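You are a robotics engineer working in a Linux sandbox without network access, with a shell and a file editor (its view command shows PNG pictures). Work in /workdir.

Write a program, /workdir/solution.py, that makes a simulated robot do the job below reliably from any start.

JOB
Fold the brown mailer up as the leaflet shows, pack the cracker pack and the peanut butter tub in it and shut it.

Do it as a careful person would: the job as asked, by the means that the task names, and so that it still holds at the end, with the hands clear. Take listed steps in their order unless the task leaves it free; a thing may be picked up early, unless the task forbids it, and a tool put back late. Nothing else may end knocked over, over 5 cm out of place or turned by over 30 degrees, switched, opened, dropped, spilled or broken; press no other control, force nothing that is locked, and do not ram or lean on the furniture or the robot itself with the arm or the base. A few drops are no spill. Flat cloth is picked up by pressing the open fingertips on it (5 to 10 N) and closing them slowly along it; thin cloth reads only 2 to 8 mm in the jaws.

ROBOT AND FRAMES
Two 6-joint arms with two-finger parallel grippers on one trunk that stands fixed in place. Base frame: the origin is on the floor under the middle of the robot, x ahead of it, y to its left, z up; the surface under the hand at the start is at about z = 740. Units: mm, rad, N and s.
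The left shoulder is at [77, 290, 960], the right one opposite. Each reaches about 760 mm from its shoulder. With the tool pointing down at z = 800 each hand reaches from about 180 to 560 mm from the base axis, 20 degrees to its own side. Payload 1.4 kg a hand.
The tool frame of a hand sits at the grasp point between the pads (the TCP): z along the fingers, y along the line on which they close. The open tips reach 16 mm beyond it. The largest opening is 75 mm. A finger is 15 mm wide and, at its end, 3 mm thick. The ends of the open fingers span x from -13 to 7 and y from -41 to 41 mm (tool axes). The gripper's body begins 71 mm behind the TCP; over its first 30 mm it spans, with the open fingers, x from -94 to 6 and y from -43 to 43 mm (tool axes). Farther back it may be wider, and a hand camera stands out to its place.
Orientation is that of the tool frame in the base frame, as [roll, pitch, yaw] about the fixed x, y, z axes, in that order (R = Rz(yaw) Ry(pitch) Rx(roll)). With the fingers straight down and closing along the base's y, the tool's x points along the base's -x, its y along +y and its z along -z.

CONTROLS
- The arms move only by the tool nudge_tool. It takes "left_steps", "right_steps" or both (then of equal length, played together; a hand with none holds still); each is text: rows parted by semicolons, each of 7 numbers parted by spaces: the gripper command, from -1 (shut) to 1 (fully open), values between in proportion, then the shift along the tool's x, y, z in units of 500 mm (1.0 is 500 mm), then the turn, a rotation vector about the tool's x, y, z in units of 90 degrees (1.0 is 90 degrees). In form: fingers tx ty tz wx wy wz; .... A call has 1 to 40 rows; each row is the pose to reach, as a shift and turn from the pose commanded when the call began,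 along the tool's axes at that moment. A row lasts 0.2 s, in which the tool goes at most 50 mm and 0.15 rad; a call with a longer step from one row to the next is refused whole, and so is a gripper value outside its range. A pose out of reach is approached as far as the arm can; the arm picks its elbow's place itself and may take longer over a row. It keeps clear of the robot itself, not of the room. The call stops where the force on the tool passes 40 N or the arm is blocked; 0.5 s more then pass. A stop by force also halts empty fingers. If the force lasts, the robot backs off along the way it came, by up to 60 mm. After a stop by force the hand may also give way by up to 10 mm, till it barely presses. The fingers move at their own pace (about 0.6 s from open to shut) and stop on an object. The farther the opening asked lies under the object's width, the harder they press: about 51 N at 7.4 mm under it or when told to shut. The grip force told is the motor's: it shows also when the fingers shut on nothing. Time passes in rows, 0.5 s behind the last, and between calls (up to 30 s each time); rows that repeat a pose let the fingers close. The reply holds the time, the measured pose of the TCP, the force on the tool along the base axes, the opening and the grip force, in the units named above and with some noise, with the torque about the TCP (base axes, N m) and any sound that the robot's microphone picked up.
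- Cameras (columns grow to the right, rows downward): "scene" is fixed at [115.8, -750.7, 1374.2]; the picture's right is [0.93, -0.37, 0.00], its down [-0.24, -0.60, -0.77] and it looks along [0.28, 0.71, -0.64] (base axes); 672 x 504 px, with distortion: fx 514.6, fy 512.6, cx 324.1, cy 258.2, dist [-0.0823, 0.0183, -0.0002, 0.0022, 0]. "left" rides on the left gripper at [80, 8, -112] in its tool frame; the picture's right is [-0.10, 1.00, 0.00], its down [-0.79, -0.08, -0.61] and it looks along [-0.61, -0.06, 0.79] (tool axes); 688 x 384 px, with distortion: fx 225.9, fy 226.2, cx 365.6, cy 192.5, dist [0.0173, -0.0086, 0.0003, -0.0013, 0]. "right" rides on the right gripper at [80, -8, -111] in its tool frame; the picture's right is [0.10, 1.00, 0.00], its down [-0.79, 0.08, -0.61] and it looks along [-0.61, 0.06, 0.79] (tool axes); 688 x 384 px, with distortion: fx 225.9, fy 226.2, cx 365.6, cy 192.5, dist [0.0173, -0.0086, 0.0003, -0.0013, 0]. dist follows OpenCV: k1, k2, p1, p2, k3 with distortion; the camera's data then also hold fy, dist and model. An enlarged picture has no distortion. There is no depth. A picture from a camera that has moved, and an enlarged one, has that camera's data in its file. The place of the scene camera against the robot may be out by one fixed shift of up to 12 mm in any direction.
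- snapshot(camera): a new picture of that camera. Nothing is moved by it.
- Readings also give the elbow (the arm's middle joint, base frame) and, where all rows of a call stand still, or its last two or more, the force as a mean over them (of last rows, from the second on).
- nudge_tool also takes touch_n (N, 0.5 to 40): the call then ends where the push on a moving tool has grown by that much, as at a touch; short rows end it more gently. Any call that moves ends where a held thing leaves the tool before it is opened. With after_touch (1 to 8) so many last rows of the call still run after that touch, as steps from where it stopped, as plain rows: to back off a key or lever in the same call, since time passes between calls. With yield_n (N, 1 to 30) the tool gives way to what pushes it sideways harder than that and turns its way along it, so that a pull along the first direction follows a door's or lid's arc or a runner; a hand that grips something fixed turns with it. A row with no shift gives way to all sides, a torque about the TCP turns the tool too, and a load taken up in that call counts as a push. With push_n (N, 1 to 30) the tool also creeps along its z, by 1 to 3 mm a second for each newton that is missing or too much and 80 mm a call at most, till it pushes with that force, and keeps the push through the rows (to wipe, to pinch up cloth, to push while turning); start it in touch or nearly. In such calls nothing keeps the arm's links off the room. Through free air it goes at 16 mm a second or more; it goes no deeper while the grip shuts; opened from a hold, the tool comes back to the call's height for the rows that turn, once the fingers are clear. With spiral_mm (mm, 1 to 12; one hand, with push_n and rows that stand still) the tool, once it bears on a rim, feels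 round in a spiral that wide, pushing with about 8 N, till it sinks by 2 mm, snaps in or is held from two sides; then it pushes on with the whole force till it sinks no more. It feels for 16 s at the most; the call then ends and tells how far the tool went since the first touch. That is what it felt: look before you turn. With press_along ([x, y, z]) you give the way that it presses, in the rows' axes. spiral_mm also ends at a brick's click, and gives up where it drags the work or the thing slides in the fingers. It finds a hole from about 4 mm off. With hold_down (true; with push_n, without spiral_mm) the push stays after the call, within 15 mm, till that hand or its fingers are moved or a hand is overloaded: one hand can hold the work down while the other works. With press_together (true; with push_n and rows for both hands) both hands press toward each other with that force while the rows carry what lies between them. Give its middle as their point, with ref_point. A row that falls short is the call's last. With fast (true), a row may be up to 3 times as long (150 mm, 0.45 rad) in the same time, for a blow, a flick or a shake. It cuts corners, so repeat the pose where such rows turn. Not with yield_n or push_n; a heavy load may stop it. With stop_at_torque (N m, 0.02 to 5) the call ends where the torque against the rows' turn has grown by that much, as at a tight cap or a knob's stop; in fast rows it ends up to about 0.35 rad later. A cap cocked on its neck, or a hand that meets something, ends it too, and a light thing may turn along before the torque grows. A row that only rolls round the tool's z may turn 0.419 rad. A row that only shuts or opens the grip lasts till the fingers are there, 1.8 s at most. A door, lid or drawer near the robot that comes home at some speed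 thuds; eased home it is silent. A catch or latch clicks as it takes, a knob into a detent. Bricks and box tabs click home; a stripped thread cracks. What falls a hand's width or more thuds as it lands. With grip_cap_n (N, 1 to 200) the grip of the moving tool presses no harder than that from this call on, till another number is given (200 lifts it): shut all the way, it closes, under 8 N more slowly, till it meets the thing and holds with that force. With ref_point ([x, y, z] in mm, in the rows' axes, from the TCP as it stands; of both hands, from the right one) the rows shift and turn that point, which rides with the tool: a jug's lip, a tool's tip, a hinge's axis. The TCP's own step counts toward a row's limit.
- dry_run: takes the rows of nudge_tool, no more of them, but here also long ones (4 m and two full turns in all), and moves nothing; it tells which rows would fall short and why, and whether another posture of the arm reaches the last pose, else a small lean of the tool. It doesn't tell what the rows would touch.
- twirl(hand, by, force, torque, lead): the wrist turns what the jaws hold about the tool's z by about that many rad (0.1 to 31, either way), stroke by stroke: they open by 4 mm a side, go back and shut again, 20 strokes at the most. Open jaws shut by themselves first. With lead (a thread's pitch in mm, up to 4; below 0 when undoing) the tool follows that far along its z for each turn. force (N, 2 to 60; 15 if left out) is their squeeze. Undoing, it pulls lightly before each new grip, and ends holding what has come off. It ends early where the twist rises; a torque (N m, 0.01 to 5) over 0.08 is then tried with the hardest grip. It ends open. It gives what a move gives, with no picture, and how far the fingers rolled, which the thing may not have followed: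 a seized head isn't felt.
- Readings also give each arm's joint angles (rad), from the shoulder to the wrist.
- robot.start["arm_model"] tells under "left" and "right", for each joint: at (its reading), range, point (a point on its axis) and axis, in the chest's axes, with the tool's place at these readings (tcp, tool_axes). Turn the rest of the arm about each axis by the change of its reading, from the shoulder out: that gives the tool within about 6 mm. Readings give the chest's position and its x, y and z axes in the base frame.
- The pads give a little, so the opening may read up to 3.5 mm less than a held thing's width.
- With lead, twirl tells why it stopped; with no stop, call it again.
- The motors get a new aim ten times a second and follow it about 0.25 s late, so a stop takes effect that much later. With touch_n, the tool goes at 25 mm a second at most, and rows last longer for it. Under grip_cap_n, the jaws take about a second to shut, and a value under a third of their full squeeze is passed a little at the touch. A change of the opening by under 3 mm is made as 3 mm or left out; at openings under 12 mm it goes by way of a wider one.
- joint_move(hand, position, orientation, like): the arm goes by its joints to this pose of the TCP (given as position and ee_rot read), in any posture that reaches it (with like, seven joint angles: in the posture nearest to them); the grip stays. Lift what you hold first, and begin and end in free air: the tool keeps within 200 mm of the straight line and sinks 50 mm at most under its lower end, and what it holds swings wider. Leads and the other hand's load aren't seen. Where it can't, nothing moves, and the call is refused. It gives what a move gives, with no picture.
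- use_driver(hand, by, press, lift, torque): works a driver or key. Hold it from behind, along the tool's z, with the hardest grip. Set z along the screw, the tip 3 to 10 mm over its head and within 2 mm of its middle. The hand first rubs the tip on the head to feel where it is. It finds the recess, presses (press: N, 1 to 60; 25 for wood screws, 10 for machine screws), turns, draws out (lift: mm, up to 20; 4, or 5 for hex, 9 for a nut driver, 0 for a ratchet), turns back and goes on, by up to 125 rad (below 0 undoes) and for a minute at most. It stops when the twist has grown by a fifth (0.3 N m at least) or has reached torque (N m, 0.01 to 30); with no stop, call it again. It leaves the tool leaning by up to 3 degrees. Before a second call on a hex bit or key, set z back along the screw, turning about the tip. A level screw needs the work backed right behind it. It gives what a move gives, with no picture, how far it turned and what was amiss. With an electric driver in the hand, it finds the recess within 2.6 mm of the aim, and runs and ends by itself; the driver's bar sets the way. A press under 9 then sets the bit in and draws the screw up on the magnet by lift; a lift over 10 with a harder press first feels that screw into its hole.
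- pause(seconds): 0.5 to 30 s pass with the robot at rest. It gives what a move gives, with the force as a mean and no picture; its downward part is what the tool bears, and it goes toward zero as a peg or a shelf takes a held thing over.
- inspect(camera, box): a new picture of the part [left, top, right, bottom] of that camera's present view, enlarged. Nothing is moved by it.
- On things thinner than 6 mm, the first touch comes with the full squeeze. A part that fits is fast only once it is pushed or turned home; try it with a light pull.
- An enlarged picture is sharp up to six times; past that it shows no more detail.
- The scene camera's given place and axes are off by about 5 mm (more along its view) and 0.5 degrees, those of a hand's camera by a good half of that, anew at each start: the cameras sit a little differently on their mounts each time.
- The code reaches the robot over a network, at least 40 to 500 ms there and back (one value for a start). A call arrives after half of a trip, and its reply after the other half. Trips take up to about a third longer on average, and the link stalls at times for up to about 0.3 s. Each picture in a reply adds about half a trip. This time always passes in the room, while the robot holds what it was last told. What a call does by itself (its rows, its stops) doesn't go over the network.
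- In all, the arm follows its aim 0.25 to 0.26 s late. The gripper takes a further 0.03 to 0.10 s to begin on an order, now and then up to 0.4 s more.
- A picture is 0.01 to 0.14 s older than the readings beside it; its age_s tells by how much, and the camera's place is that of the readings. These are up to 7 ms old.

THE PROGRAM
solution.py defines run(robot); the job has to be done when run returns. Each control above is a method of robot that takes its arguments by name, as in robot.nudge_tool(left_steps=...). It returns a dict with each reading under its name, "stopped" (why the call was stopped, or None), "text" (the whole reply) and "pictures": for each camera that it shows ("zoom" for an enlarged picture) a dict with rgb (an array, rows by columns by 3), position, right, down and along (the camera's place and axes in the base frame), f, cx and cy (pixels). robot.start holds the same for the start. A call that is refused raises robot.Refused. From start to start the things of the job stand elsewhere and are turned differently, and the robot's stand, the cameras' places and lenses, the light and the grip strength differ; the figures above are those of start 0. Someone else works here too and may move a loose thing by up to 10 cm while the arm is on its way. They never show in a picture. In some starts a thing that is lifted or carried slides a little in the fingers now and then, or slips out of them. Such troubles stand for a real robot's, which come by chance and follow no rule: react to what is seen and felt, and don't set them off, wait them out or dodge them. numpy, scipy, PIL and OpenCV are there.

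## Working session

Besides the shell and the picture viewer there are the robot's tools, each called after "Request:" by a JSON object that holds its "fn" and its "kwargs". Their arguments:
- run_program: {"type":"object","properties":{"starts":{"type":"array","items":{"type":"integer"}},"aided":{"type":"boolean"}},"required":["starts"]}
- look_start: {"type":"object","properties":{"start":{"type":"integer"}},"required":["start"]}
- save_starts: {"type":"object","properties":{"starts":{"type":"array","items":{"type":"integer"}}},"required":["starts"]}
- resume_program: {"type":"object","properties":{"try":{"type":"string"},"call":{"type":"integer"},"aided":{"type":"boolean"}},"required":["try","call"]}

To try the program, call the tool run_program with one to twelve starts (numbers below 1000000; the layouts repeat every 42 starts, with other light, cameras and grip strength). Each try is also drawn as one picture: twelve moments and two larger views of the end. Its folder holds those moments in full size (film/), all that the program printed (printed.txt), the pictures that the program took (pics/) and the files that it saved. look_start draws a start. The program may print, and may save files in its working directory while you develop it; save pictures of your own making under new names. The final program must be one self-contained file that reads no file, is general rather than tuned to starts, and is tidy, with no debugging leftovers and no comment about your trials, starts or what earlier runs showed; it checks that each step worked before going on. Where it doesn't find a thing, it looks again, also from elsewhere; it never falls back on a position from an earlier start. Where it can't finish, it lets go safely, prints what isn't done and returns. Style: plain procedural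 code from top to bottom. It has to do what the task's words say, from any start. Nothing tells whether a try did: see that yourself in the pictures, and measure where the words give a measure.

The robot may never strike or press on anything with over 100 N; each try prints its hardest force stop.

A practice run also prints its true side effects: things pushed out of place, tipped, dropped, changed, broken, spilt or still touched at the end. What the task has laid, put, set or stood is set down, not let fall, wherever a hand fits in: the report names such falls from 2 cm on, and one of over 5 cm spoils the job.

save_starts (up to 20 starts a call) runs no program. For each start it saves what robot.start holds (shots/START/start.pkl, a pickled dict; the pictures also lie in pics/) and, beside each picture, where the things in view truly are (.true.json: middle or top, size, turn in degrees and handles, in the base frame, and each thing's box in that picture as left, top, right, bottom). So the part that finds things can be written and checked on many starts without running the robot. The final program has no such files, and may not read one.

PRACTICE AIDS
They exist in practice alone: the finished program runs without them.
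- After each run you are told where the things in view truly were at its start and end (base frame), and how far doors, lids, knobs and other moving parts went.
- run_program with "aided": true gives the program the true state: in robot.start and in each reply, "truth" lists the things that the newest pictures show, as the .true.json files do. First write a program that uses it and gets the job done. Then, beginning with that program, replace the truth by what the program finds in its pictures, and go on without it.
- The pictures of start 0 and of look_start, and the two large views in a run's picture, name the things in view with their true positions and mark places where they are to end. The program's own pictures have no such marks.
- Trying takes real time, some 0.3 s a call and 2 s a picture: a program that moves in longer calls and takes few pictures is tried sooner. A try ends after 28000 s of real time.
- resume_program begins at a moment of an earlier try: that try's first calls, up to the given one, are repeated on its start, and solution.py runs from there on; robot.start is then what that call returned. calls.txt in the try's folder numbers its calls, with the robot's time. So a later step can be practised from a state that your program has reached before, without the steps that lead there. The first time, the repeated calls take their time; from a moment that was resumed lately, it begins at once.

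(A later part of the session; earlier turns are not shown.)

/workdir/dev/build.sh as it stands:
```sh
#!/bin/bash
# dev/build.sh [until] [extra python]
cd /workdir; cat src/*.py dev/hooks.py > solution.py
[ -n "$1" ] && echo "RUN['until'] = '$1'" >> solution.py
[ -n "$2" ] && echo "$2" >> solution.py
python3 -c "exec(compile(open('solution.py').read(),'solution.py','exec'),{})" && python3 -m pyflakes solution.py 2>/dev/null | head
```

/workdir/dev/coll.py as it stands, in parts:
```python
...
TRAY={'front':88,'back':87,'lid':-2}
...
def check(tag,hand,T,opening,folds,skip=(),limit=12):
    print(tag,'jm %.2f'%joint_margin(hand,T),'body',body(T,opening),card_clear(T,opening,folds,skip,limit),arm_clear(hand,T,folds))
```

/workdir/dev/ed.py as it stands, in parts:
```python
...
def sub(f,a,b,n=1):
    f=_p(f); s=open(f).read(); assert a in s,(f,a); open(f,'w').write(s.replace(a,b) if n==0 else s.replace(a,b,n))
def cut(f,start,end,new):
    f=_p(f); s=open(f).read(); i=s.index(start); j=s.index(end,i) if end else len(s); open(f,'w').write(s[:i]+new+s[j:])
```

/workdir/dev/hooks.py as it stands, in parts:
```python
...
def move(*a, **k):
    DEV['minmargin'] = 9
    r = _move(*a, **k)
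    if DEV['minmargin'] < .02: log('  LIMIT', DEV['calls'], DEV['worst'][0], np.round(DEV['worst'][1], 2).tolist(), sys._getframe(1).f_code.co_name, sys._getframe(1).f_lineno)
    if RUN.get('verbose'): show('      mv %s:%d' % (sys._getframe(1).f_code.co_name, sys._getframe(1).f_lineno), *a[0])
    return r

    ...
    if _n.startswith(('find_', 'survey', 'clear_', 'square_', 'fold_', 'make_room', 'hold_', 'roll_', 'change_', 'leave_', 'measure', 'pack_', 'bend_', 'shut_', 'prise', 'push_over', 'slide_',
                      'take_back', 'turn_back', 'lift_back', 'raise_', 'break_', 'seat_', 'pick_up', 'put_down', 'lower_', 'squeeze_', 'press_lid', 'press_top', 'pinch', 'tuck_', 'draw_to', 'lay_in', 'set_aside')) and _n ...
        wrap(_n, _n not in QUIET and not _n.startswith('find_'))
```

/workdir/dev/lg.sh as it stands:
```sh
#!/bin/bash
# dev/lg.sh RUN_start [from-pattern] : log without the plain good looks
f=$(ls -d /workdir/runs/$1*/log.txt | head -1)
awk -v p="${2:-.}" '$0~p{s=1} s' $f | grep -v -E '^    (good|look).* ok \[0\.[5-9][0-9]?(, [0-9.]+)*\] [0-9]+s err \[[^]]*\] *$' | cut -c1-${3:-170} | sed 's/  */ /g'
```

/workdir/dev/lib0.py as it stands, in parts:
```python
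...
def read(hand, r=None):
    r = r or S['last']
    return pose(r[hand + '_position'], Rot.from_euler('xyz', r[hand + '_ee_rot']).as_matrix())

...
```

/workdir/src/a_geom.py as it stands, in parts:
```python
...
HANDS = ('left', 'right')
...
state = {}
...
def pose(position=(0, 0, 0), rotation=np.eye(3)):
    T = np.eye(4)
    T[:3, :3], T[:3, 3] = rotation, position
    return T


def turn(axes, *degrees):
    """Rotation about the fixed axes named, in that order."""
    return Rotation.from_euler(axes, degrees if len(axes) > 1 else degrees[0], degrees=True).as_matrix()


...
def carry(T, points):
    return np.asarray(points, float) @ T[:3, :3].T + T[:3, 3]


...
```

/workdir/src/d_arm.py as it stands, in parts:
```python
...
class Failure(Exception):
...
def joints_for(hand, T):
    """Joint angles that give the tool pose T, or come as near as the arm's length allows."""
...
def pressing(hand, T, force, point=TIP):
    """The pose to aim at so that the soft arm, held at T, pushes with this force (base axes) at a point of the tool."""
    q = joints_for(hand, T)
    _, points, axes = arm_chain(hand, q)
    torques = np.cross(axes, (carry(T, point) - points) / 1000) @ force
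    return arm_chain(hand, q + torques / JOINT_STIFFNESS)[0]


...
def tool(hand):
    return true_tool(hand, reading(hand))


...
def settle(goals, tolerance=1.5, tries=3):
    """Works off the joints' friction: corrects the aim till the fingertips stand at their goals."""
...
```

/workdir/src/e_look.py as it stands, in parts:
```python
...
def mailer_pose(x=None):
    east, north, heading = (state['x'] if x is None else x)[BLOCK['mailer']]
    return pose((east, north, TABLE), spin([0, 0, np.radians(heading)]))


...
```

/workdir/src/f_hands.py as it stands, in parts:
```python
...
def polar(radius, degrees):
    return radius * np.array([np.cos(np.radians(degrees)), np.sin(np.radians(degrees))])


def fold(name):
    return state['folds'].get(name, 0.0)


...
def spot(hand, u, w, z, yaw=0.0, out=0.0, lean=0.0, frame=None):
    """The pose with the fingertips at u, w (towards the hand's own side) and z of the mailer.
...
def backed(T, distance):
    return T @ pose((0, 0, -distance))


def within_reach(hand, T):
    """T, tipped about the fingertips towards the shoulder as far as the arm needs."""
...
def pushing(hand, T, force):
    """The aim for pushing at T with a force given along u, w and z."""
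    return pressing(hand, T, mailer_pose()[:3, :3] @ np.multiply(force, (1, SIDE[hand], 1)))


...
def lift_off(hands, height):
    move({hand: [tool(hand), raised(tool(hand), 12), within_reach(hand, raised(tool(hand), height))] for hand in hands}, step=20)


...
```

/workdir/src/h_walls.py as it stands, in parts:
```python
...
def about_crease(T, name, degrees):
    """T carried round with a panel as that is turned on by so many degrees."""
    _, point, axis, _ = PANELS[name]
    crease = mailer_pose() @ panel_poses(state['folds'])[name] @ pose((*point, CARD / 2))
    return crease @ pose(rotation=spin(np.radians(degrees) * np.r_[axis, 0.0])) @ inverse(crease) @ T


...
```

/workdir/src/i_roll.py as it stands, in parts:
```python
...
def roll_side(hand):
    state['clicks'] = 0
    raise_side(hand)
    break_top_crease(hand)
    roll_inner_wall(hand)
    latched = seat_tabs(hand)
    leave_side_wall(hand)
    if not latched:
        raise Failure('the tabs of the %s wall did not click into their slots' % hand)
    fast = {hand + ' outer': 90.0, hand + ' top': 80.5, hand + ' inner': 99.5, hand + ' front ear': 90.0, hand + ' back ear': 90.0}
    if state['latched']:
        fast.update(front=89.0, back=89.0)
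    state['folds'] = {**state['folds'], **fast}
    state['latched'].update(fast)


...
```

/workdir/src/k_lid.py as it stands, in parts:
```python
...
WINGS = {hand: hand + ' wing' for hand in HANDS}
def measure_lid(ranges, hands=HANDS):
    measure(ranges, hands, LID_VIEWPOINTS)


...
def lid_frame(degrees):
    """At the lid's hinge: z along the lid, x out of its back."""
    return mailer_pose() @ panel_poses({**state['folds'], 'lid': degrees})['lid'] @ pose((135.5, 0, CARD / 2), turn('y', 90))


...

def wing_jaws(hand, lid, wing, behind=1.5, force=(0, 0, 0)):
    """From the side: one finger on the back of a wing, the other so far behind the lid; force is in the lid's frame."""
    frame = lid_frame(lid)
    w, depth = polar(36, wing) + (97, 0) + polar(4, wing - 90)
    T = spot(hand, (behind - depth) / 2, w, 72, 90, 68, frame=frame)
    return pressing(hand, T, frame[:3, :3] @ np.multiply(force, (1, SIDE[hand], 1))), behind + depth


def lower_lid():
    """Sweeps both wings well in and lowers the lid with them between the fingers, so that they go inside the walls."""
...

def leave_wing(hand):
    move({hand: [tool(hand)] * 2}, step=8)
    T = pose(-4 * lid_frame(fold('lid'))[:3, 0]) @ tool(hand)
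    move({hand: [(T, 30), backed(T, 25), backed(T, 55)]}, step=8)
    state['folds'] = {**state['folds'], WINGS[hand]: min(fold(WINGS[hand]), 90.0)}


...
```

```bash
cd /workdir && cat dev/ed.py; cat > /tmp/c1.py <<'E'
exec(open('/workdir/dev/coll.py').read())
state['x'][66:]=(375,0,0)
F=dict(TRAY,front=89,back=89); F.update({'left wing':90,'right wing':90})
state['folds']=F
def cj(lid,flap,r,out,w=20):
    frame = lid_frame(lid) @ pose((0, 0, 128.5), turn('y', 90 - flap / 2))
    half, depth = polar(r, flap / 2) + polar(1.5, flap / 2 - 90)
    depth, half = polar(r, 90-flap / 2) + polar(1.5, 180-flap / 2)
    return spot('right', 0, w, -depth, 90, out, frame=frame), min(75,2*half)
for out in (20,35):
  for L,T,r in ((20,68,44),(30,68,44),(37,68,44),(40,85,43),(42,100,42),(45,130,40),(60,130,40),(70,130,40),(76,130,40)):
    P,o=cj(L,T,r,out)
    check('out%d L%d T%d o%.0f q%s'%(out,L,T,o,np.round(joints_for('right',P),2)),'right',P,o,dict(F,lid=L,flap=T))
E
python3 /tmp/c1.py
```

```text
def _p(f): return '/workdir/'+f if '/' in f else '/workdir/src/'+f+'.py'
def sub(f,a,b,n=1):
    f=_p(f); s=open(f).read(); assert a in s,(f,a); open(f,'w').write(s.replace(a,b) if n==0 else s.replace(a,b,n))
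def cut(f,start,end,new):
    f=_p(f); s=open(f).read(); i=s.index(start); j=s.index(end,i) if end else len(s); open(f,'w').write(s[:i]+new+s[j:])
out20 L20 T68 o75 q[ 0.5  1.2  0.4  2.   0.9 -1.1] jm -0.44 body 999 {'lid': -1, 'flap': -1} {}
out20 L30 T68 o75 q[ 0.6  0.9  0.8  1.6  1.  -1. ] jm -0.10 body 999 {'lid': -1, 'flap': -1} {}
out20 L37 T68 o75 q[ 0.6  0.7  1.1  1.4  1.1 -0.9] jm 0.19 body 999 {'lid': -1, 'flap': -1} {}
out20 L40 T85 o65 q[ 0.7  0.6  1.4  1.   1.2 -0.9] jm 0.50 body 999 {'lid': -1, 'flap': -1} {}
out20 L42 T100 o56 q[ 0.7  0.4  1.6  0.8  1.3 -0.8] jm 0.72 body 999 {'lid': -1, 'flap': -1} {}
out20 L45 T130 o37 q[ 0.8  0.3  2.   0.4  1.6 -0.8] jm 1.09 body 344 {'lid': 0, 'flap': -1} {}
out20 L60 T130 o37 q[ 0.9  0.2  2.3  0.   1.8 -0.8] jm 0.78 body 308 {'lid': 0, 'flap': -1} {}
out20 L70 T130 o37 q[ 1.   0.3  2.4 -0.3  1.9 -0.8] jm 0.63 body 253 {'lid': 0, 'flap': -1} {}
out20 L76 T130 o37 q[ 1.1  0.3  2.5 -0.5  2.  -0.9] jm 0.56 body 224 {'front': 7, 'lid': 0, 'flap': -1} {}
out35 L20 T68 o75 q[ 0.5  1.1  0.6  1.8  0.8 -1. ] jm -0.21 body 999 {'lid': -1, 'flap': -1} {}
out35 L30 T68 o75 q[ 0.5  0.7  1.2  1.3  0.8 -1. ] jm 0.24 body 999 {'lid': -1, 'flap': -1} {}
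out35 L37 T68 o75 q[ 0.5  0.6  1.4  1.1  0.9 -0.9] jm 0.48 body 999 {'lid': -1, 'flap': -1} {}
out35 L40 T85 o65 q[ 0.6  0.4  1.7  0.8  1.  -0.9] jm 0.77 body 999 {'lid': -1, 'flap': -1} {}
out35 L42 T100 o56 q[ 0.6  0.3  1.9  0.6  1.1 -0.9] jm 0.98 body 999 {'lid': -1, 'flap': -1} {}
out35 L45 T130 o37 q[ 0.7  0.2  2.2  0.2  1.3 -0.9] jm 0.88 body 343 {'lid': -1, 'flap': -1} {}
out35 L60 T130 o37 q[ 0.8  0.1  2.5 -0.3  1.5 -0.9] jm 0.58 body 299 {'lid': -1, 'flap': -1} {}
out35 L70 T130 o37 q[ 0.9  0.2  2.6 -0.7  1.7 -1. ] jm 0.43 body 252 {'lid': -1, 'flap': -1} {}
out35 L76 T130 o37 q[ 0.9  0.3  2.7 -0.9  1.7 -1. ] jm 0.37 body 225 {'front': 5, 'lid': -1, 'flap': -1} {}
```

```bash
cd /workdir && cp -r src dev/old/src_ctx9 && cat > /tmp/e.py <<'E'
exec(open('/workdir/dev/ed.py').read())
cut('k_lid','def leave_wing(hand):',None,'''def leave_wings():
    move({hand: [tool(hand)] * 2 for hand in HANDS}, step=8)
    starts = {hand: pose(-4 * lid_frame(fold('lid'))[:3, 0]) @ tool(hand) for hand in HANDS}
    move({hand: [(T, 30), backed(T, 25), backed(T, 55)] for hand, T in starts.items()}, step=8)
    state['folds'] = {**state['folds'], **{name: 90.0 for name in WINGS.values()}}


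def corner_jaws(lid, flap, bite, newtons=0.0):
    """The right hand astride the crease between the lid and its flap, the fingertips so far past it."""
    frame = lid_frame(lid) @ pose((0, 0, 128.5), turn('y', 90 - flap / 2))
    half, depth = polar(bite, flap / 2) + polar(1.5, flap / 2 - 90)
    return pushing('right', spot('right', 0, 20, -depth, 90, 35, frame=frame), (0, 0, -newtons)), min(75, 2 * half)


def on_lid(lid, tipped, opening, newtons=0.0):
    """The right hand's farther fingertip on the back of the lid."""
    frame = pose(carry(lid_frame(lid), (1.5, 0, 90)), mailer_pose()[:3, :3] @ turn('y', -tipped))
    return pushing('right', spot('right', -opening / 2, 20, 0, 90, 35, frame=frame), (0, 0, -newtons)), opening


def squeeze_corner():
    """Squeezes the flap well in against the lid. The hand pushes the lid on meanwhile, or the fingers would slip off."""
    lid, flap = max(fold('lid'), 30), fold('flap')
    start = corner_jaws(lid, flap, 40)[0]
    move({'right': (within_reach('right', backed(start, 50)), 75)})
    move({'right': start}, step=10)
    move({'right': [corner_jaws(min(lid + more, max(lid, 50)), max(flap, degrees), bite, 1)
                    for more, degrees, bite in ((7, 0, 44), (10, 85, 43), (12, 100, 42), (14, 115, 40), (15, 132, 37))]}, step=5)


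def tuck_flap():
    """Lowers the squeezed corner till the flap is behind the front wall, and lets the flap go while holding the lid."""
    start = tool('right')
    arc = [pushing('right', about_crease(start, 'lid', degrees), (0, 0, -1.5)) for degrees in np.linspace(0, 70 - fold('lid'), 5)]
    move({'right': arc[1:]}, step=6)
    move({'right': [on_lid(71, 30, 50, 1.5), on_lid(72, 15, 75, 1.5)]}, step=6)


def press_lid_home():
    move({'right': [on_lid(degrees, 15, 75, 4) for degrees in (78, 84, 90)] + [on_lid(90, 15, 75, 10)] * 12}, step=5)


def shut_lid():
    lower_lid()
    leave_wings()
    for _ in range(4):
        measure_lid({'lid': (0, 96), 'flap': (45, 111)})
        if fold('lid') > 86:
            return
        squeeze_corner()
        measure_lid({'lid': (30, 69), 'flap': (45, 147)}, ['left'])
        if fold('flap') > 112:
            tuck_flap()
            measure_lid({'lid': (57, 87), 'flap': (45, 120)}, ['left'])
            if fold('flap') > 85:
                press_lid_home()
        lift_off(['right'], 80)
    raise Failure('the lid does not stay shut')
''')
sub('i_roll',"hand + ' top': 80.5, hand + ' inner': 99.5","hand + ' top': 86.5, hand + ' inner': 93.5")
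E
python3 /tmp/e.py; dev/build.sh "" "RUN['verbose']=1
_sl=shut_lid
def lower_lid(_l=lower_lid):
    state['folds'].update({h+' top':86.5 for h in HANDS}); state['folds'].update({h+' inner':93.5 for h in HANDS}); _l()"
```

```text
(no output)
```

Request:
{"fn": "resume_program", "kwargs": {"try": "078_start18", "call": 337, "aided": true}}

```text
start 18: the program ran to its end; ended at 832 s after 51 calls; force stops 0; side effects: none; picture: runs/079_start18/film.png
truly, at the start (base frame, mm): brown mailer middle [443.0, 67.0, 741.0], turned -51.0 degrees; cracker pack middle [488.0, -254.0, 749.0], turned 137.0 degrees; brown mailer inside top [446.0, 69.0, 743.0], turned -51.0 degrees; peanut butter tub middle [482.0, 360.0, 752.0], turned -60.0 degrees; brown mailer front wall middle [364.0, 3.0, 741.0], turned to 0.0 degrees (shut 90.0, open 0.0); brown mailer left front ear middle [280.0, 109.0, 741.0], turned to -0.0 degrees (shut 90.0, open 0.0); brown mailer left wall top middle [329.0, 207.0, 741.0], turned to 0.0 degrees (shut 90.0, open 0.0); brown mailer right front ear middle [450.0, -101.0, 741.0], turned to -0.0 degrees (shut 90.0, open 0.0); brown mailer left outer wall middle [353.0, 178.0, 741.0], turned to 0.0 degrees (shut 90.0, open 0.0); brown mailer left inner wall middle [306.0, 237.0, 741.0], turned to 0.0 degrees (shut 90.0, open 0.0); brown mailer left back ear middle [435.0, 234.0, 741.0], turned to 0.0 degrees (shut 90.0, open 0.0); brown mailer right outer wall middle [532.0, -45.0, 741.0], turned to 0.0 degrees (shut 90.0, open 0.0); brown mailer right wall top middle [556.0, -74.0, 741.0], turned to 0.0 degrees (shut 90.0, open 0.0); brown mailer back wall middle [521.0, 130.0, 741.0], turned to -0.0 degrees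 (shut 90.0, open 0.0); brown mailer right inner wall middle [580.0, -103.0, 741.0], turned to 0.0 degrees (shut 90.0, open 0.0); brown mailer left lid wing middle [522.0, 289.0, 741.0], turned to 0.0 degrees (shut 90.0, open 0.0)
truly, at the end (base frame, mm): brown mailer middle [449.0, 8.0, 741.0], turned -91.0 degrees; cracker pack middle [446.0, -17.0, 752.0], turned -89.0 degrees; brown mailer inside top [453.0, 8.0, 743.0], turned -91.0 degrees; peanut butter tub middle [450.0, 73.0, 755.0], turned -60.0 degrees; brown mailer left lid wing middle [454.0, 106.0, 846.0], turned to 87.5 degrees (shut 90.0, open 0.0); brown mailer left wall top middle [451.0, 113.0, 811.0], turned to 86.0 degrees (shut 90.0, open 0.0); brown mailer right wall top middle [448.0, -97.0, 811.0], turned to 86.4 degrees (shut 90.0, open 0.0); brown mailer left outer wall middle [451.0, 116.0, 776.0], turned to 89.6 degrees (shut 90.0, open 0.0); brown mailer left inner wall middle [451.0, 109.0, 777.0], turned to 93.4 degrees (shut 90.0, open 0.0); brown mailer right outer wall middle [448.0, -101.0, 776.0], turned to 89.6 degrees (shut 90.0, open 0.0); brown mailer right inner wall middle [448.0, -93.0, 777.0], turned to 93.0 degrees (shut 90.0, open 0.0); brown mailer tuck flap middle [403.0, 9.0, 902.0], turned to 69.2 degrees (shut 90.0, open 0.0); brown mailer front wall middle [382.0, 9.0, 776.0], turned to 89.6 degrees (shut 90.0, open 0.0); brown mailer lid middle [474.0, 8.0, 861.0], turned to 37.7 degrees (shut 90.0, open 0.0); orange t-shirt middle [415.0, -678.0, 768.0], its own corners (two of the hem, then the upper outer ends) [[417.0, -634.0, 742.0], [405.0, -704.0, 741.0], [481.0, -655.0, 751.0], [445.0, -604.0, 741.0]], the middle of its top edge [449.0, -622.0, 754.0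], 19% lying open; brown mailer back wall middle [515.0, 7.0, 776.0], turned to 91.1 degrees (shut 90.0, open 0.0)
truly, parts that move: brown mailer front wall turns from 90 (shut) to 0 (open) degrees: 0 at the start, 0 to 89.6 on the way, 89.6 at the end; brown mailer left front ear turns from 90 (shut) to 0 (open) degrees: -0 at the start, -0 to 89.6 on the way, 89.6 at the end; brown mailer left wall top turns from 90 (shut) to 0 (open) degrees: 0 at the start, 0 to 86.1 on the way, 86 at the end; brown mailer right front ear turns from 90 (shut) to 0 (open) degrees: -0 at the start, -0 to 89.6 on the way, 89.6 at the end; brown mailer left outer wall turns from 90 (shut) to 0 (open) degrees: 0 at the start, 0 to 89.7 on the way, 89.6 at the end; brown mailer left inner wall turns from 90 (shut) to 0 (open) degrees: 0 at the start, 0 to 93.4 on the way, 93.4 at the end; brown mailer left back ear turns from 90 (shut) to 0 (open) degrees: 0 at the start, 0 to 89.6 on the way, 89.6 at the end; brown mailer right outer wall turns from 90 (shut) to 0 (open) degrees: 0 at the start, 0 to 89.6 on the way, 89.6 at the end
Not done: the lid does not stay shut
```

```bash
cd /workdir && dev/lg.sh 079_start18 "RESUMED" 150 | sed -n 6,60p
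```

```text
 mv lower_lid:1566 c341 box [375 7 -4] tilt 1 L=-2 lw=133 rw=137 l[ 65.9 83.7 141.1] 16.4/3N r[ 69.3 83.4 141.6] 14.8/3N
 look c343 lr ok [0.79] 3s err [-3.1 -1.5 -0.5] lw=136(133) rw=138(137)
 mv lower_lid:1572 c344 box [388 7 -5] L=55 lw=142 rw=142 l[ 22.5 82.8 100.2] 16.4/1N r[ 23.2 79.7 103.5] 15.3/2N
 lower_lid c344 box [388 7 -5] 
 mv leave_wings:1578 c345 box [388 7 -5] L=51 lw=140 l[ 25.7 83.7 103.3] 16.2/2N r[ 26.5 80.9 106.8] 15.3/3N
 mv leave_wings:1580 c346 box [377 2 -8] L=27 lw=85 rw=85 l[ 2. 132.2 114.8] 30.2/0N r[ 3.2 128.3 117.8] 30.2/0N
 leave_wings c346 box [377 2 -8] 
 mv stand_back:855 c347 box [377 2 -8] l[-100.6 165.8 200.1] 0.0/42N r[-102.3 165.8 198.3] 0.0/46N
 look c349 lr ok [0.82] 1s err [-6.1 -0.5 0.3] L=30(27) T=65(68) lw=90(85) rw=89(85)
 mv squeeze_corner:1601 c350 box [377 2 -8] r[ 12.5 51.1 199.6] 75.1/0N
 mv squeeze_corner:1602 c351 box [377 2 -8] r[ -2.2 21.8 167.4] 75.1/0N
 mv squeeze_corner:1603 c352 box [395 4 -5] L=55 T=100 lw=88 rw=88 r[-15.3 19.8 130.3] 32.6/1N
 squeeze_corner c352 box [395 4 -5] 
 mv stand_back:855 c353 box [395 4 -5] l[-100.7 164.9 198.1] 0.0/42N
 look c354 l ok [0.8] 1s err [-7.4 -2.2 -0.4] L=58(55) T=97(99) lw=93(88)
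 mv lift_off:840 c355 box [392 3 -7] L=32 T=69 lw=87 rw=86 r[-32.8 22.2 205.7] 32.6/0N
 mv stand_back:855 c356 box [392 3 -7] l[-101.1 165. 199.8] 0.0/42N r[-96.9 163.7 199.8] 0.0/46N
 look c358 lr ok [0.8] 1s err [-6.5 -1.5 -0. ] L=35(32) T=66(69) lw=91(87) rw=90(86)
 mv squeeze_corner:1601 c359 box [392 3 -7] r[ 3.7 51.5 196.4] 75.1/0N
 mv squeeze_corner:1602 c360 box [392 3 -7] r[-10.2 20.2 161. ] 75.1/0N
 mv squeeze_corner:1603 c361 box [409 5 -4] L=59 T=103 lw=88 rw=88 r[-19.1 20.1 121.6] 32.8/2N
 squeeze_corner c361 box [409 5 -4] 
 mv stand_back:855 c362 box [409 5 -4] l[-100.3 163.7 199.4] 0.0/42N
 look c363 l ok [0.81] 1s err [-8.3 -1.9 -0.4] L=62(59) T=100(102) lw=94(88)!!
 mv lift_off:840 c364 box [408 5 -4] L=35 T=69 r[-35.9 22.4 198.7] 32.4/0N
 mv stand_back:855 c365 box [408 5 -4] l[-102. 164.7 199.5] 0.0/42N r[-98.9 163.9 201.9] 0.0/46N
 look c367 lr ok [0.81] 1s err [-6.3 -1. -0.5] L=38(35) T=67(69) lw=92(87) rw=91(87)
 mv squeeze_corner:1601 c368 box [408 5 -4] r[ -2.1 51.5 191.4] 75.1/0N
 mv squeeze_corner:1602 c369 box [408 5 -4] r[-14.4 20.1 157. ] 75.1/0N
 mv squeeze_corner:1603 c370 box [431 7 -1] L=61 T=88 r[-19.3 20.2 122.3] 32.8/0N
 squeeze_corner c370 box [431 7 -1] 
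 mv stand_back:855 c371 box [431 7 -1] l[-101.7 164.4 199.4] 0.0/42N
 look c372 l ok [0.78] 1s err [-10.1 -1.4 -1.3] L=63(61) T=88(88) lw=93(88)
 mv lift_off:840 c373 box [427 6 -3] L=37 T=69 r[-40.3 23.4 198.9] 32.8/0N
 mv stand_back:855 c374 box [427 6 -3] l[-102.1 165.5 199.1] 0.0/42N r[-101.1 166.2 197.6] 0.0/46N
 look c376 lr ok [0.8] 1s err [-6.1 -1.2 -0.2] L=40(37) T=66(69) lw=92(87) rw=92(88)
 mv squeeze_corner:1601 c377 box [427 6 -3] r[ -5.8 50.6 188.8] 74.7/0N
 mv squeeze_corner:1602 c378 box [427 6 -3] r[-17.4 22.5 154.5] 74.9/0N
 mv squeeze_corner:1603 c379 box [451 9 0] L=61 T=87 r[-19.2 19.3 121.4] 33.7/3N
 squeeze_corner c379 box [451 9 0] 
 mv stand_back:855 c380 box [451 9 0] l[-101.5 164.2 199.1] 0.0/42N
 look c381 l ok [0.76] 1s err [-10.6 -2.6 -1.1] L=63(61) T=86(87) lw=93(88)
 mv lift_off:840 c382 box [449 8 -1] L=38 T=69 r[-39.4 22. 197.9] 33.5/0N
>> Not done: the lid does not stay shut
 mv let_go:850 c383 box [449 8 -1] l[-114.7 166.4 199.4] 0.0/42N r[-39.8 22.4 197.7] 33.5/0N
 mv let_go:851 c384 box [449 8 -1] l[-114.8 166.2 199.4] 36.0/0N r[-39.6 22.4 197.7] 36.5/0N
 mv withdraw:1643 c385 box [449 8 -1] l[-113.8 200.5 248. ] 36.0/0N
 mv withdraw:1643 c386 box [449 8 -1] r[-60.7 55.5 240. ] 36.5/0N
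 mv withdraw:1645 c387 box [449 8 -1] l[-146. 318.7 191.9] 36.0/0N
 mv withdraw:1645 c388 box [449 8 -1] r[-133.7 336.7 190. ] 36.5/0N
```

```bash
cd /workdir
cat > /tmp/c1.py <<'E'
exec(open('/workdir/dev/coll.py').read())
F=dict(TRAY,front=89,back=89); F.update({'left wing':90,'right wing':90})
state['folds']=F
def fork(lid,flap,tipped,opening,out=35,r=42):
    place=carry(lid_frame(lid)@pose((0,0,128.5),turn('y',-flap)),(1.5,0,r))
    return spot('right',opening/2,20,0,90,out,frame=pose(place,mailer_pose()[:3,:3]@turn('y',-tipped))),opening
for x in (360,400):
 state['x'][66:]=(x,0,0)
 for out in (20,35):
  for L,T,t,o in ((0,60,0,62),(0,68,-8,60),(4,90,-12,56),(8,105,-15,52),(12,122,-17,43),(30,122,1,43),(60,122,31,43),(70,122,41,43)):
    P,o=fork(L,T,t,o,out)
    check('x%d out%d L%d T%d o%.0f q%s'%(x,out,L,T,o,np.round(joints_for('right',P),2)),'right',P,o,dict(F,lid=L,flap=T),limit=20)
E
python3 /tmp/c1.py
```

```text
x360 out20 L0 T60 o62 q[ 0.6  0.7  0.9  1.3  1.3 -0.9] jm 0.20 body 999 {'flap': -2} {}
x360 out20 L0 T68 o60 q[ 0.6  0.8  0.7  1.5  1.2 -0.9] jm -0.01 body 999 {'lid': 17, 'flap': -2} {}
x360 out20 L4 T90 o56 q[ 0.6  0.8  0.8  1.5  1.2 -0.9] jm 0.05 body 999 {'lid': 8, 'flap': -1} {}
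x360 out20 L8 T105 o52 q[ 0.6  0.8  0.9  1.5  1.1 -0.9] jm 0.07 body 999 {'lid': 3, 'flap': -1} {}
x360 out20 L12 T122 o43 q[ 0.6  0.8  0.9  1.4  1.1 -0.9] jm 0.10 body 999 {'lid': -1, 'flap': -1} {}
x360 out20 L30 T122 o43 q[ 0.7  0.4  1.6  0.9  1.3 -0.8] jm 0.67 body 999 {'lid': -1, 'flap': -1} {}
x360 out20 L60 T122 o43 q[ 1.   0.2  2.3  0.1  1.8 -0.8] jm 0.78 body 289 {'lid': -1, 'flap': -1} {}
x360 out20 L70 T122 o43 q[ 1.   0.2  2.4 -0.2  1.9 -0.8] jm 0.63 body 239 {'front': 13, 'lid': -1, 'flap': -1} {}
x360 out35 L0 T60 o62 q[ 0.5  0.5  1.3  1.   1.1 -1. ] jm 0.49 body 999 {'flap': -2} {}
x360 out35 L0 T68 o60 q[ 0.5  0.6  1.1  1.2  1.  -1. ] jm 0.33 body 999 {'lid': 17, 'flap': -2} {}
x360 out35 L4 T90 o56 q[ 0.5  0.6  1.2  1.2  0.9 -0.9] jm 0.37 body 999 {'lid': 7, 'flap': -2} {}
x360 out35 L8 T105 o52 q[ 0.5  0.6  1.2  1.2  0.9 -0.9] jm 0.38 body 999 {'lid': 3, 'flap': -1} {}
x360 out35 L12 T122 o43 q[ 0.5  0.7  1.3  1.1  0.9 -0.9] jm 0.40 body 999 {'lid': -1, 'flap': -1} {}
x360 out35 L30 T122 o43 q[ 0.6  0.3  1.8  0.6  1.1 -0.9] jm 0.93 body 999 {'lid': -1, 'flap': -1} {}
x360 out35 L60 T122 o43 q[ 0.8  0.1  2.5 -0.2  1.5 -0.9] jm 0.57 body 280 {'lid': -1, 'flap': -1} {}
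x360 out35 L70 T122 o43 q[ 0.9  0.2  2.6 -0.6  1.7 -0.9] jm 0.42 body 239 {'front': 12, 'lid': -1, 'flap': -1} {}
x400 out20 L0 T60 o62 q[ 0.6  1.   0.4  1.6  1.3 -1. ] jm -0.07 body 999 {'flap': -2} {}
x400 out20 L0 T68 o60 q[ 0.5  1.   0.4  1.7  1.2 -1. ] jm -0.14 body 999 {'lid': 17, 'flap': -2} {}
x400 out20 L4 T90 o56 q[ 0.5  1.1  0.4  1.7  1.2 -1. ] jm -0.16 body 999 {'lid': 8, 'flap': -1} {}
x400 out20 L8 T105 o52 q[ 0.5  1.1  0.4  1.7  1.1 -1. ] jm -0.17 body 999 {'lid': 3, 'flap': -1} {}
x400 out20 L12 T122 o43 q[ 0.5  1.1  0.4  1.7  1.1 -1. ] jm -0.17 body 999 {'lid': -1, 'flap': -1} {}
x400 out20 L30 T122 o43 q[ 0.6  0.6  1.4  0.9  1.3 -0.9] jm 0.59 body 999 {'lid': -1, 'flap': -1} {}
x400 out20 L60 T122 o43 q[ 0.9  0.3  2.2  0.1  1.7 -0.8] jm 0.88 body 329 {'lid': -1, 'flap': -1} {}
x400 out20 L70 T122 o43 q[ 0.9  0.3  2.3 -0.2  1.9 -0.9] jm 0.71 body 279 {'front': 13, 'lid': -1, 'flap': -1} {}
x400 out35 L0 T60 o62 q[ 0.5  0.7  1.   1.2  1.  -1. ] jm 0.36 body 999 {'flap': -2} {}
x400 out35 L0 T68 o60 q[ 0.5  0.8  0.7  1.4  1.  -1. ] jm 0.15 body 999 {'lid': 17, 'flap': -2} {}
x400 out35 L4 T90 o56 q[ 0.5  0.8  0.9  1.3  0.9 -1. ] jm 0.20 body 999 {'lid': 7, 'flap': -2} {}
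x400 out35 L8 T105 o52 q[ 0.5  0.8  0.9  1.3  0.9 -1. ] jm 0.21 body 999 {'lid': 3, 'flap': -1} {}
x400 out35 L12 T122 o43 q[ 0.5  0.8  1.   1.3  0.9 -1. ] jm 0.24 body 999 {'lid': -1, 'flap': -1} {}
x400 out35 L30 T122 o43 q[ 0.6  0.4  1.6  0.7  1.1 -0.9] jm 0.85 body 999 {'lid': -1, 'flap': -1} {}
x400 out35 L60 T122 o43 q[ 0.8  0.2  2.4 -0.2  1.4 -0.9] jm 0.69 body 320 {'lid': -1, 'flap': -1} {}
x400 out35 L70 T122 o43 q[ 0.8  0.3  2.5 -0.6  1.6 -1. ] jm 0.53 body 279 {'front': 12, 'lid': -1, 'flap': -1} {}
```

```bash
cd /workdir && cat > /tmp/e.py <<'E'
exec(open('/workdir/dev/ed.py').read())
cut('k_lid','def wing_jaws(',None,'''def wing_jaws(hand, wing, behind=1.5, inward=0.0):
    """From the side: one finger on the back of a wing, pushing inwards, the other so far behind the lid."""
    w, depth = polar(36, wing) + (97, 0) + polar(4, wing - 90)
    T = spot(hand, (behind - depth) / 2, w, 72, 90, 68, frame=lid_frame(fold('lid')))
    return pushing(hand, T, (0, -inward, 0)), behind + depth


def sweep_wings(dwell):
    """Sweeps both wings round at once, so that the pushes cancel, and squeezes them nearly flat against the lid."""
    starts = {hand: min(fold(WINGS[hand]), 90) - 22 for hand in HANDS}
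    jaws = {hand: wing_jaws(hand, starts[hand], 12) for hand in HANDS}
    move({hand: [(backed(T, 70), opening), backed(T, 40)] for hand, (T, opening) in jaws.items()})
    move(jaws, step=15)
    settle({hand: T for hand, (T, _) in jaws.items()})
    move({hand: [wing_jaws(hand, start + share * (118 - start), behind, 5.5 * share ** 2)
                 for share, behind in ((0.33, 12), (0.66, 12), (0.85, 10), (1, 2))]
          + [wing_jaws(hand, degrees, inward=inward) for degrees, inward in ((135, 4.5), (150, 3))]
          for hand, start in starts.items()}, step=6)
    move({hand: [(wing_jaws(hand, 162, inward=1)[0], 12.5)] * dwell for hand in HANDS}, step=6)
    move({hand: [(tool(hand), 12.5), (tool(hand), 25)] + [wing_jaws(hand, degrees, 8) for degrees in (140, 115, 90, 70)]
          + [backed(wing_jaws(hand, 70, 8)[0], 50)] for hand in HANDS}, step=12)


def tuck_wings():
    """Bends the wings till they stand square to the lid by themselves, and so will pass inside the walls."""
    for attempt in range(4):
        sweep_wings(6 + 6 * attempt)
        measure_lid({'lid': (-15, 15), **{name: (45, 111) for name in WINGS.values()}})
        if min(fold(name) for name in WINGS.values()) > 84:
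            return
    raise Failure("the lid's wings do not stay in")


def on_corner(lid, flap, tipped, opening, newtons=0.0):
    """The right hand over the lid's far edge, its nearer fingertip on the back of the flap, pushing along the lid."""
    place = carry(lid_frame(lid) @ pose((0, 0, 128.5), turn('y', -flap)), (3, 0, 42))
    T = spot('right', opening / 2, 20, 0, 90, 37, frame=pose(place, mailer_pose()[:3, :3] @ turn('y', -tipped)))
    return pressing('right', T, -newtons * lid_frame(lid)[:3, 2]), opening


def on_lid(lid, tipped, opening, newtons=0.0):
    """The right hand's farther fingertip on the back of the lid."""
    frame = pose(carry(lid_frame(lid), (3, 0, 90)), mailer_pose()[:3, :3] @ turn('y', -tipped))
    return pushing('right', spot('right', -opening / 2, 20, 0, 90, 37, frame=frame), (0, 0, -newtons)), opening


def squeeze_corner():
    """Pushes the flap down against the upright lid, and closes the fingers on the wedge that the two then make."""
    lid, flap = fold('lid'), fold('flap')
    start = on_corner(lid, flap - 10, -3, 62)[0]
    move({'right': (within_reach('right', backed(start, 40)), 62)})
    move({'right': start}, step=15)
    settle({'right': start})
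    move({'right': [on_corner(lid + more, max(flap, degrees), lid + tipped, opening, newtons) for more, degrees, tipped, opening, newtons in (
        (0, 0, -5, 62, 0), (3, 90, -10, 57, 2.5), (7, 105, -13, 52, 4), (11, 120, -17, 45, 4.5), (12, 124, -17, 42, 3))]}, step=5)


def tuck_flap():
    """Lowers the squeezed corner till the flap is behind the front wall, and lets the flap go while holding the lid."""
    start = tool('right')
    arc = [pushing('right', about_crease(start, 'lid', degrees), (0, 0, -3)) for degrees in np.linspace(0, 69 - fold('lid'), 9)]
    for T in arc[2::2]: move({'right': T}, step=6)
    move({'right': [on_lid(71, 28, 55, 1.5), on_lid(72, 15, 75, 1.5)]}, step=6)


def press_lid_home():
    move({'right': [on_lid(degrees, 15, 75, 4) for degrees in (78, 84, 90)] + [on_lid(90, 15, 75, 10)] * 12}, step=5)


def shut_lid():
    squeeze_corner()
    measure_lid({'lid': (-6, 39), 'flap': (45, 147)}, ['left'])
    if fold('flap') > 112:
        tuck_flap()
        measure_lid({'lid': (57, 87), 'flap': (45, 120)}, ['left'])
        if fold('flap') > 85:
            press_lid_home()
    lift_off(['right'], 80)
    measure_lid({'lid': (0, 96), 'flap': (45, 111)})
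    if fold('lid') < 86:
        raise Failure('the lid does not stay shut')
''')
sub('z_run',"        shut_lid()\n","        tuck_wings()\n        shut_lid()\n")
sub('dev/hooks.py',"'squeeze_', ","'squeeze_', 'sweep_', ")
E
python3 /tmp/e.py; dev/build.sh "" "RUN['verbose']=1
def sweep_wings(d,_l=sweep_wings):
    state['folds'].update({h+' top':86.5 for h in HANDS}); state['folds'].update({h+' inner':93.5 for h in HANDS}); _l(d)"
```

```text
(no output)
```

Request:
{"fn": "resume_program", "kwargs": {"try": "078_start18", "call": 337, "aided": true}}

```text
start 18: the program ran to its end; ended at 803 s after 37 calls; force stops 0; side effects: none; picture: runs/080_start18/film.png
truly, at the start (base frame, mm): brown mailer middle [443.0, 67.0, 741.0], turned -51.0 degrees; cracker pack middle [488.0, -254.0, 749.0], turned 137.0 degrees; brown mailer inside top [446.0, 69.0, 743.0], turned -51.0 degrees; peanut butter tub middle [482.0, 360.0, 752.0], turned -60.0 degrees; brown mailer front wall middle [364.0, 3.0, 741.0], turned to 0.0 degrees (shut 90.0, open 0.0); brown mailer left front ear middle [280.0, 109.0, 741.0], turned to -0.0 degrees (shut 90.0, open 0.0); brown mailer left wall top middle [329.0, 207.0, 741.0], turned to 0.0 degrees (shut 90.0, open 0.0); brown mailer right front ear middle [450.0, -101.0, 741.0], turned to -0.0 degrees (shut 90.0, open 0.0); brown mailer left outer wall middle [353.0, 178.0, 741.0], turned to 0.0 degrees (shut 90.0, open 0.0); brown mailer left inner wall middle [306.0, 237.0, 741.0], turned to 0.0 degrees (shut 90.0, open 0.0); brown mailer left back ear middle [435.0, 234.0, 741.0], turned to 0.0 degrees (shut 90.0, open 0.0); brown mailer right outer wall middle [532.0, -45.0, 741.0], turned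 to 0.0 degrees (shut 90.0, open 0.0); brown mailer right wall top middle [556.0, -74.0, 741.0], turned to 0.0 degrees (shut 90.0, open 0.0); brown mailer back wall middle [521.0, 130.0, 741.0], turned to -0.0 degrees (shut 90.0, open 0.0); brown mailer right inner wall middle [580.0, -103.0, 741.0], turned to 0.0 degrees (shut 90.0, open 0.0); brown mailer left lid wing middle [522.0, 289.0, 741.0], turned to 0.0 degrees (shut 90.0, open 0.0)
truly, at the end (base frame, mm): brown mailer middle [374.0, 16.0, 741.0], turned -96.0 degrees; brown mailer left wall top middle [384.0, 120.0, 811.0], turned to 86.0 degrees (shut 90.0, open 0.0); brown mailer left outer wall middle [385.0, 124.0, 776.0], turned to 89.6 degrees (shut 90.0, open 0.0); brown mailer right wall top middle [364.0, -89.0, 811.0], turned to 86.4 degrees (shut 90.0, open 0.0); brown mailer left inner wall middle [384.0, 117.0, 777.0], turned to 93.4 degrees (shut 90.0, open 0.0); brown mailer left lid wing middle [384.0, 111.0, 782.0], turned to 93.0 degrees (shut 90.0, open 0.0); brown mailer right outer wall middle [363.0, -92.0, 776.0], turned to 89.6 degrees (shut 90.0, open 0.0); brown mailer right inner wall middle [364.0, -85.0, 777.0], turned to 93.0 degrees (shut 90.0, open 0.0); brown mailer lid middle [374.0, 16.0, 808.0], turned to 90.9 degrees (shut 90.0, open 0.0); brown mailer front wall middle [307.0, 22.0, 776.0], turned to 89.2 degrees (shut 90.0, open 0.0); brown mailer tuck flap middle [310.0, 22.0, 775.0], turned to 88.7 degrees (shut 90.0, open 0.0); brown mailer back wall middle [439.0, 9.0, 776.0], turned to 91.1 degrees (shut 90.0, open 0.0); orange t-shirt middle [415.0, -678.0, 768.0], its own corners (two of the hem, then the upper outer ends) [[417.0, -634.0, 742.0], [405.0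, -704.0, 741.0], [481.0, -655.0, 751.0], [445.0, -604.0, 741.0]], the middle of its top edge [449.0, -622.0, 754.0], 19% lying open
truly, parts that move: brown mailer front wall turns from 90 (shut) to 0 (open) degrees: 0 at the start, 0 to 89.5 on the way, 89.2 at the end; brown mailer left front ear turns from 90 (shut) to 0 (open) degrees: -0 at the start, -0 to -0 on the way, -0 at the end; brown mailer left wall top turns from 90 (shut) to 0 (open) degrees: 0 at the start, 0 to 86.1 on the way, 86 at the end; brown mailer right front ear turns from 90 (shut) to 0 (open) degrees: -0 at the start, -0 to -0 on the way, -0 at the end; brown mailer left outer wall turns from 90 (shut) to 0 (open) degrees: 0 at the start, 0 to 89.6 on the way, 89.6 at the end; brown mailer left inner wall turns from 90 (shut) to 0 (open) degrees: 0 at the start, 0 to 93.4 on the way, 93.4 at the end; brown mailer left back ear turns from 90 (shut) to 0 (open) degrees: 0 at the start, 0 to 0 on the way, 0 at the end; brown mailer right outer wall turns from 90 (shut) to 0 (open) degrees: 0 at the start, 0 to 89.6 on the way, 89.6 at the end
The mailer is folded, packed and shut.
```

```bash
cd /workdir && dev/lg.sh 080_start18 "RESUMED" 150 | sed -n 5,48p
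```

```text
 mv settle:586 c340 box [375 6 -4] l[ 61.9 127. 141.5] 32.2/0N r[ 62.4 127.6 142.3] 32.0/0N
 mv sweep_wings:1564 c341 box [374 16 -4] T=66 lw=151 rw=134 l[ 53.3 67.4 147.6] 22.7/1N r[ 57.3 69.1 146. ] 23.0/1N
 STOP 342 sweep_wings<sweep_wings in row 3 (left hand): the held thing left the tool; the commanded pose i
 mv sweep_wings:1568 c344 box [374 17 -5] tilt 1 T=61 lw=167 rw=159 l[ 60.7 66.6 147.9] 11.5/2N r[ 61.1 67.9 145.3] 10.8/2N
 mv sweep_wings:1569 c345 box [378 15 -4] lw=96 rw=90 l[ 52.3 157.8 162.1] 41.8/0N r[ 53.5 158.7 159.9] 41.9/0N
 sweep_wings c345 box [378 15 -4] 
 mv stand_back:855 c346 box [378 15 -4] l[-99.7 164.1 199.1] 0.0/46N r[-96.5 163.2 201.1] 0.0/42N
 look c350 lr ok [0.84] 2s err [-6.8 -0.7 -0.6] L=1(-1) lw=97(96) rw=91(90)
== tuck_wings t=755 c350 box [378 15 -4] F=90 B=91 T=61 lfe=90 lbe=90 lo=90 lt=86 li=93 lw=96 rfe=90 rbe=90 ro=90 rt=87 ri=93 rw=90
 mv squeeze_corner:1600 c351 box [378 15 -4] r[ 69.6 46.4 258.9] 61.9/0N
 mv squeeze_corner:1601 c352 box [378 15 -4] r[ 67.9 20.6 229.5] 61.9/0N
 mv settle:586 c353 box [378 15 -4] T=66 r[ 66.9 20.1 224. ] 61.9/0N
 mv squeeze_corner:1603 c354 box [378 15 -5] L=10 T=125 lw=93 r[ 35.1 23.1 167.3] 41.2/2N
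 squeeze_corner c354 box [378 15 -5] 
 mv stand_back:855 c355 box [378 15 -5] l[-102.1 163.5 199.6] 0.0/46N
 look c356 l ok [0.86] 1s err [-5.5 0.5 0.3] L=13(10) T=126(125)
 mv tuck_flap:1611 c357 box [378 15 -5] L=24 T=128 r[ 13. 25.2 155. ] 41.2/2N
 mv tuck_flap:1611 c358 box [378 15 -5] L=38 r[ -6.6 24.9 138.1] 41.2/3N
 mv tuck_flap:1611 c359 box [378 15 -5] L=52 r[-21.2 25. 117.7] 41.6/3N
 mv tuck_flap:1611 c360 box [377 15 -5] L=66 r[-30.8 25.9 96. ] 41.6/3N
 mv tuck_flap:1612 c361 box [377 17 -5] T=104 r[-42.8 19.8 97.2] 75.1/0N
 tuck_flap c361 box [377 17 -5] 
 mv stand_back:855 c362 box [377 17 -5] l[-101. 163.9 199. ] 0.0/46N
 look c363 l ok [0.83] 0s err [-5.4 -1.2 -0.1] L=68(65) T=100(104) lw=97(93)
 mv press_lid_home:1616 c364 box [374 16 -6] L=91 T=89 r[-55.6 25.8 61.4] 75.1/0N
 press_lid_home c364 box [374 16 -6] 
 mv lift_off:840 c365 box [374 16 -6] r[-56.1 28.3 138.6] 74.9/0N
 mv stand_back:855 c366 box [374 16 -6] l[-100.4 164.1 200.2] 0.0/46N r[-101.9 163.6 197.5] 0.0/43N
 look c368 lr ok [0.7] 1s err [-5. -0.8 -0.1] L=93(91) T=84(89) lw=97(93)
== shut_lid t=789 c368 box [374 16 -6] F=89 B=91 L=91 T=89 lfe=90 lbe=90 lo=90 lt=86 li=93 lw=93 rfe=90 rbe=90 ro=90 rt=86 ri=93 rw=90
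>> The mailer is folded, packed and shut.
 mv let_go:850 c369 box [374 16 -6] l[-100.5 163.1 200.3] 0.0/46N r[-96.9 163.9 197.6] 0.0/42N
 mv let_go:851 c370 box [374 16 -6] l[-100.6 162.9 200.3] 36.0/0N r[-96.8 164.1 197.6] 36.0/0N
 mv withdraw:1639 c371 box [374 16 -6] l[-102.1 198.1 248.1] 36.0/0N
 mv withdraw:1639 c372 box [374 16 -6] r[-96. 198.3 243. ] 36.0/0N
 mv withdraw:1641 c373 box [374 16 -6] l[-101.6 304.6 191.4] 36.0/0N
 mv withdraw:1641 c374 box [374 16 -6] r[-34.1 349.8 189.7] 36.0/0N
```

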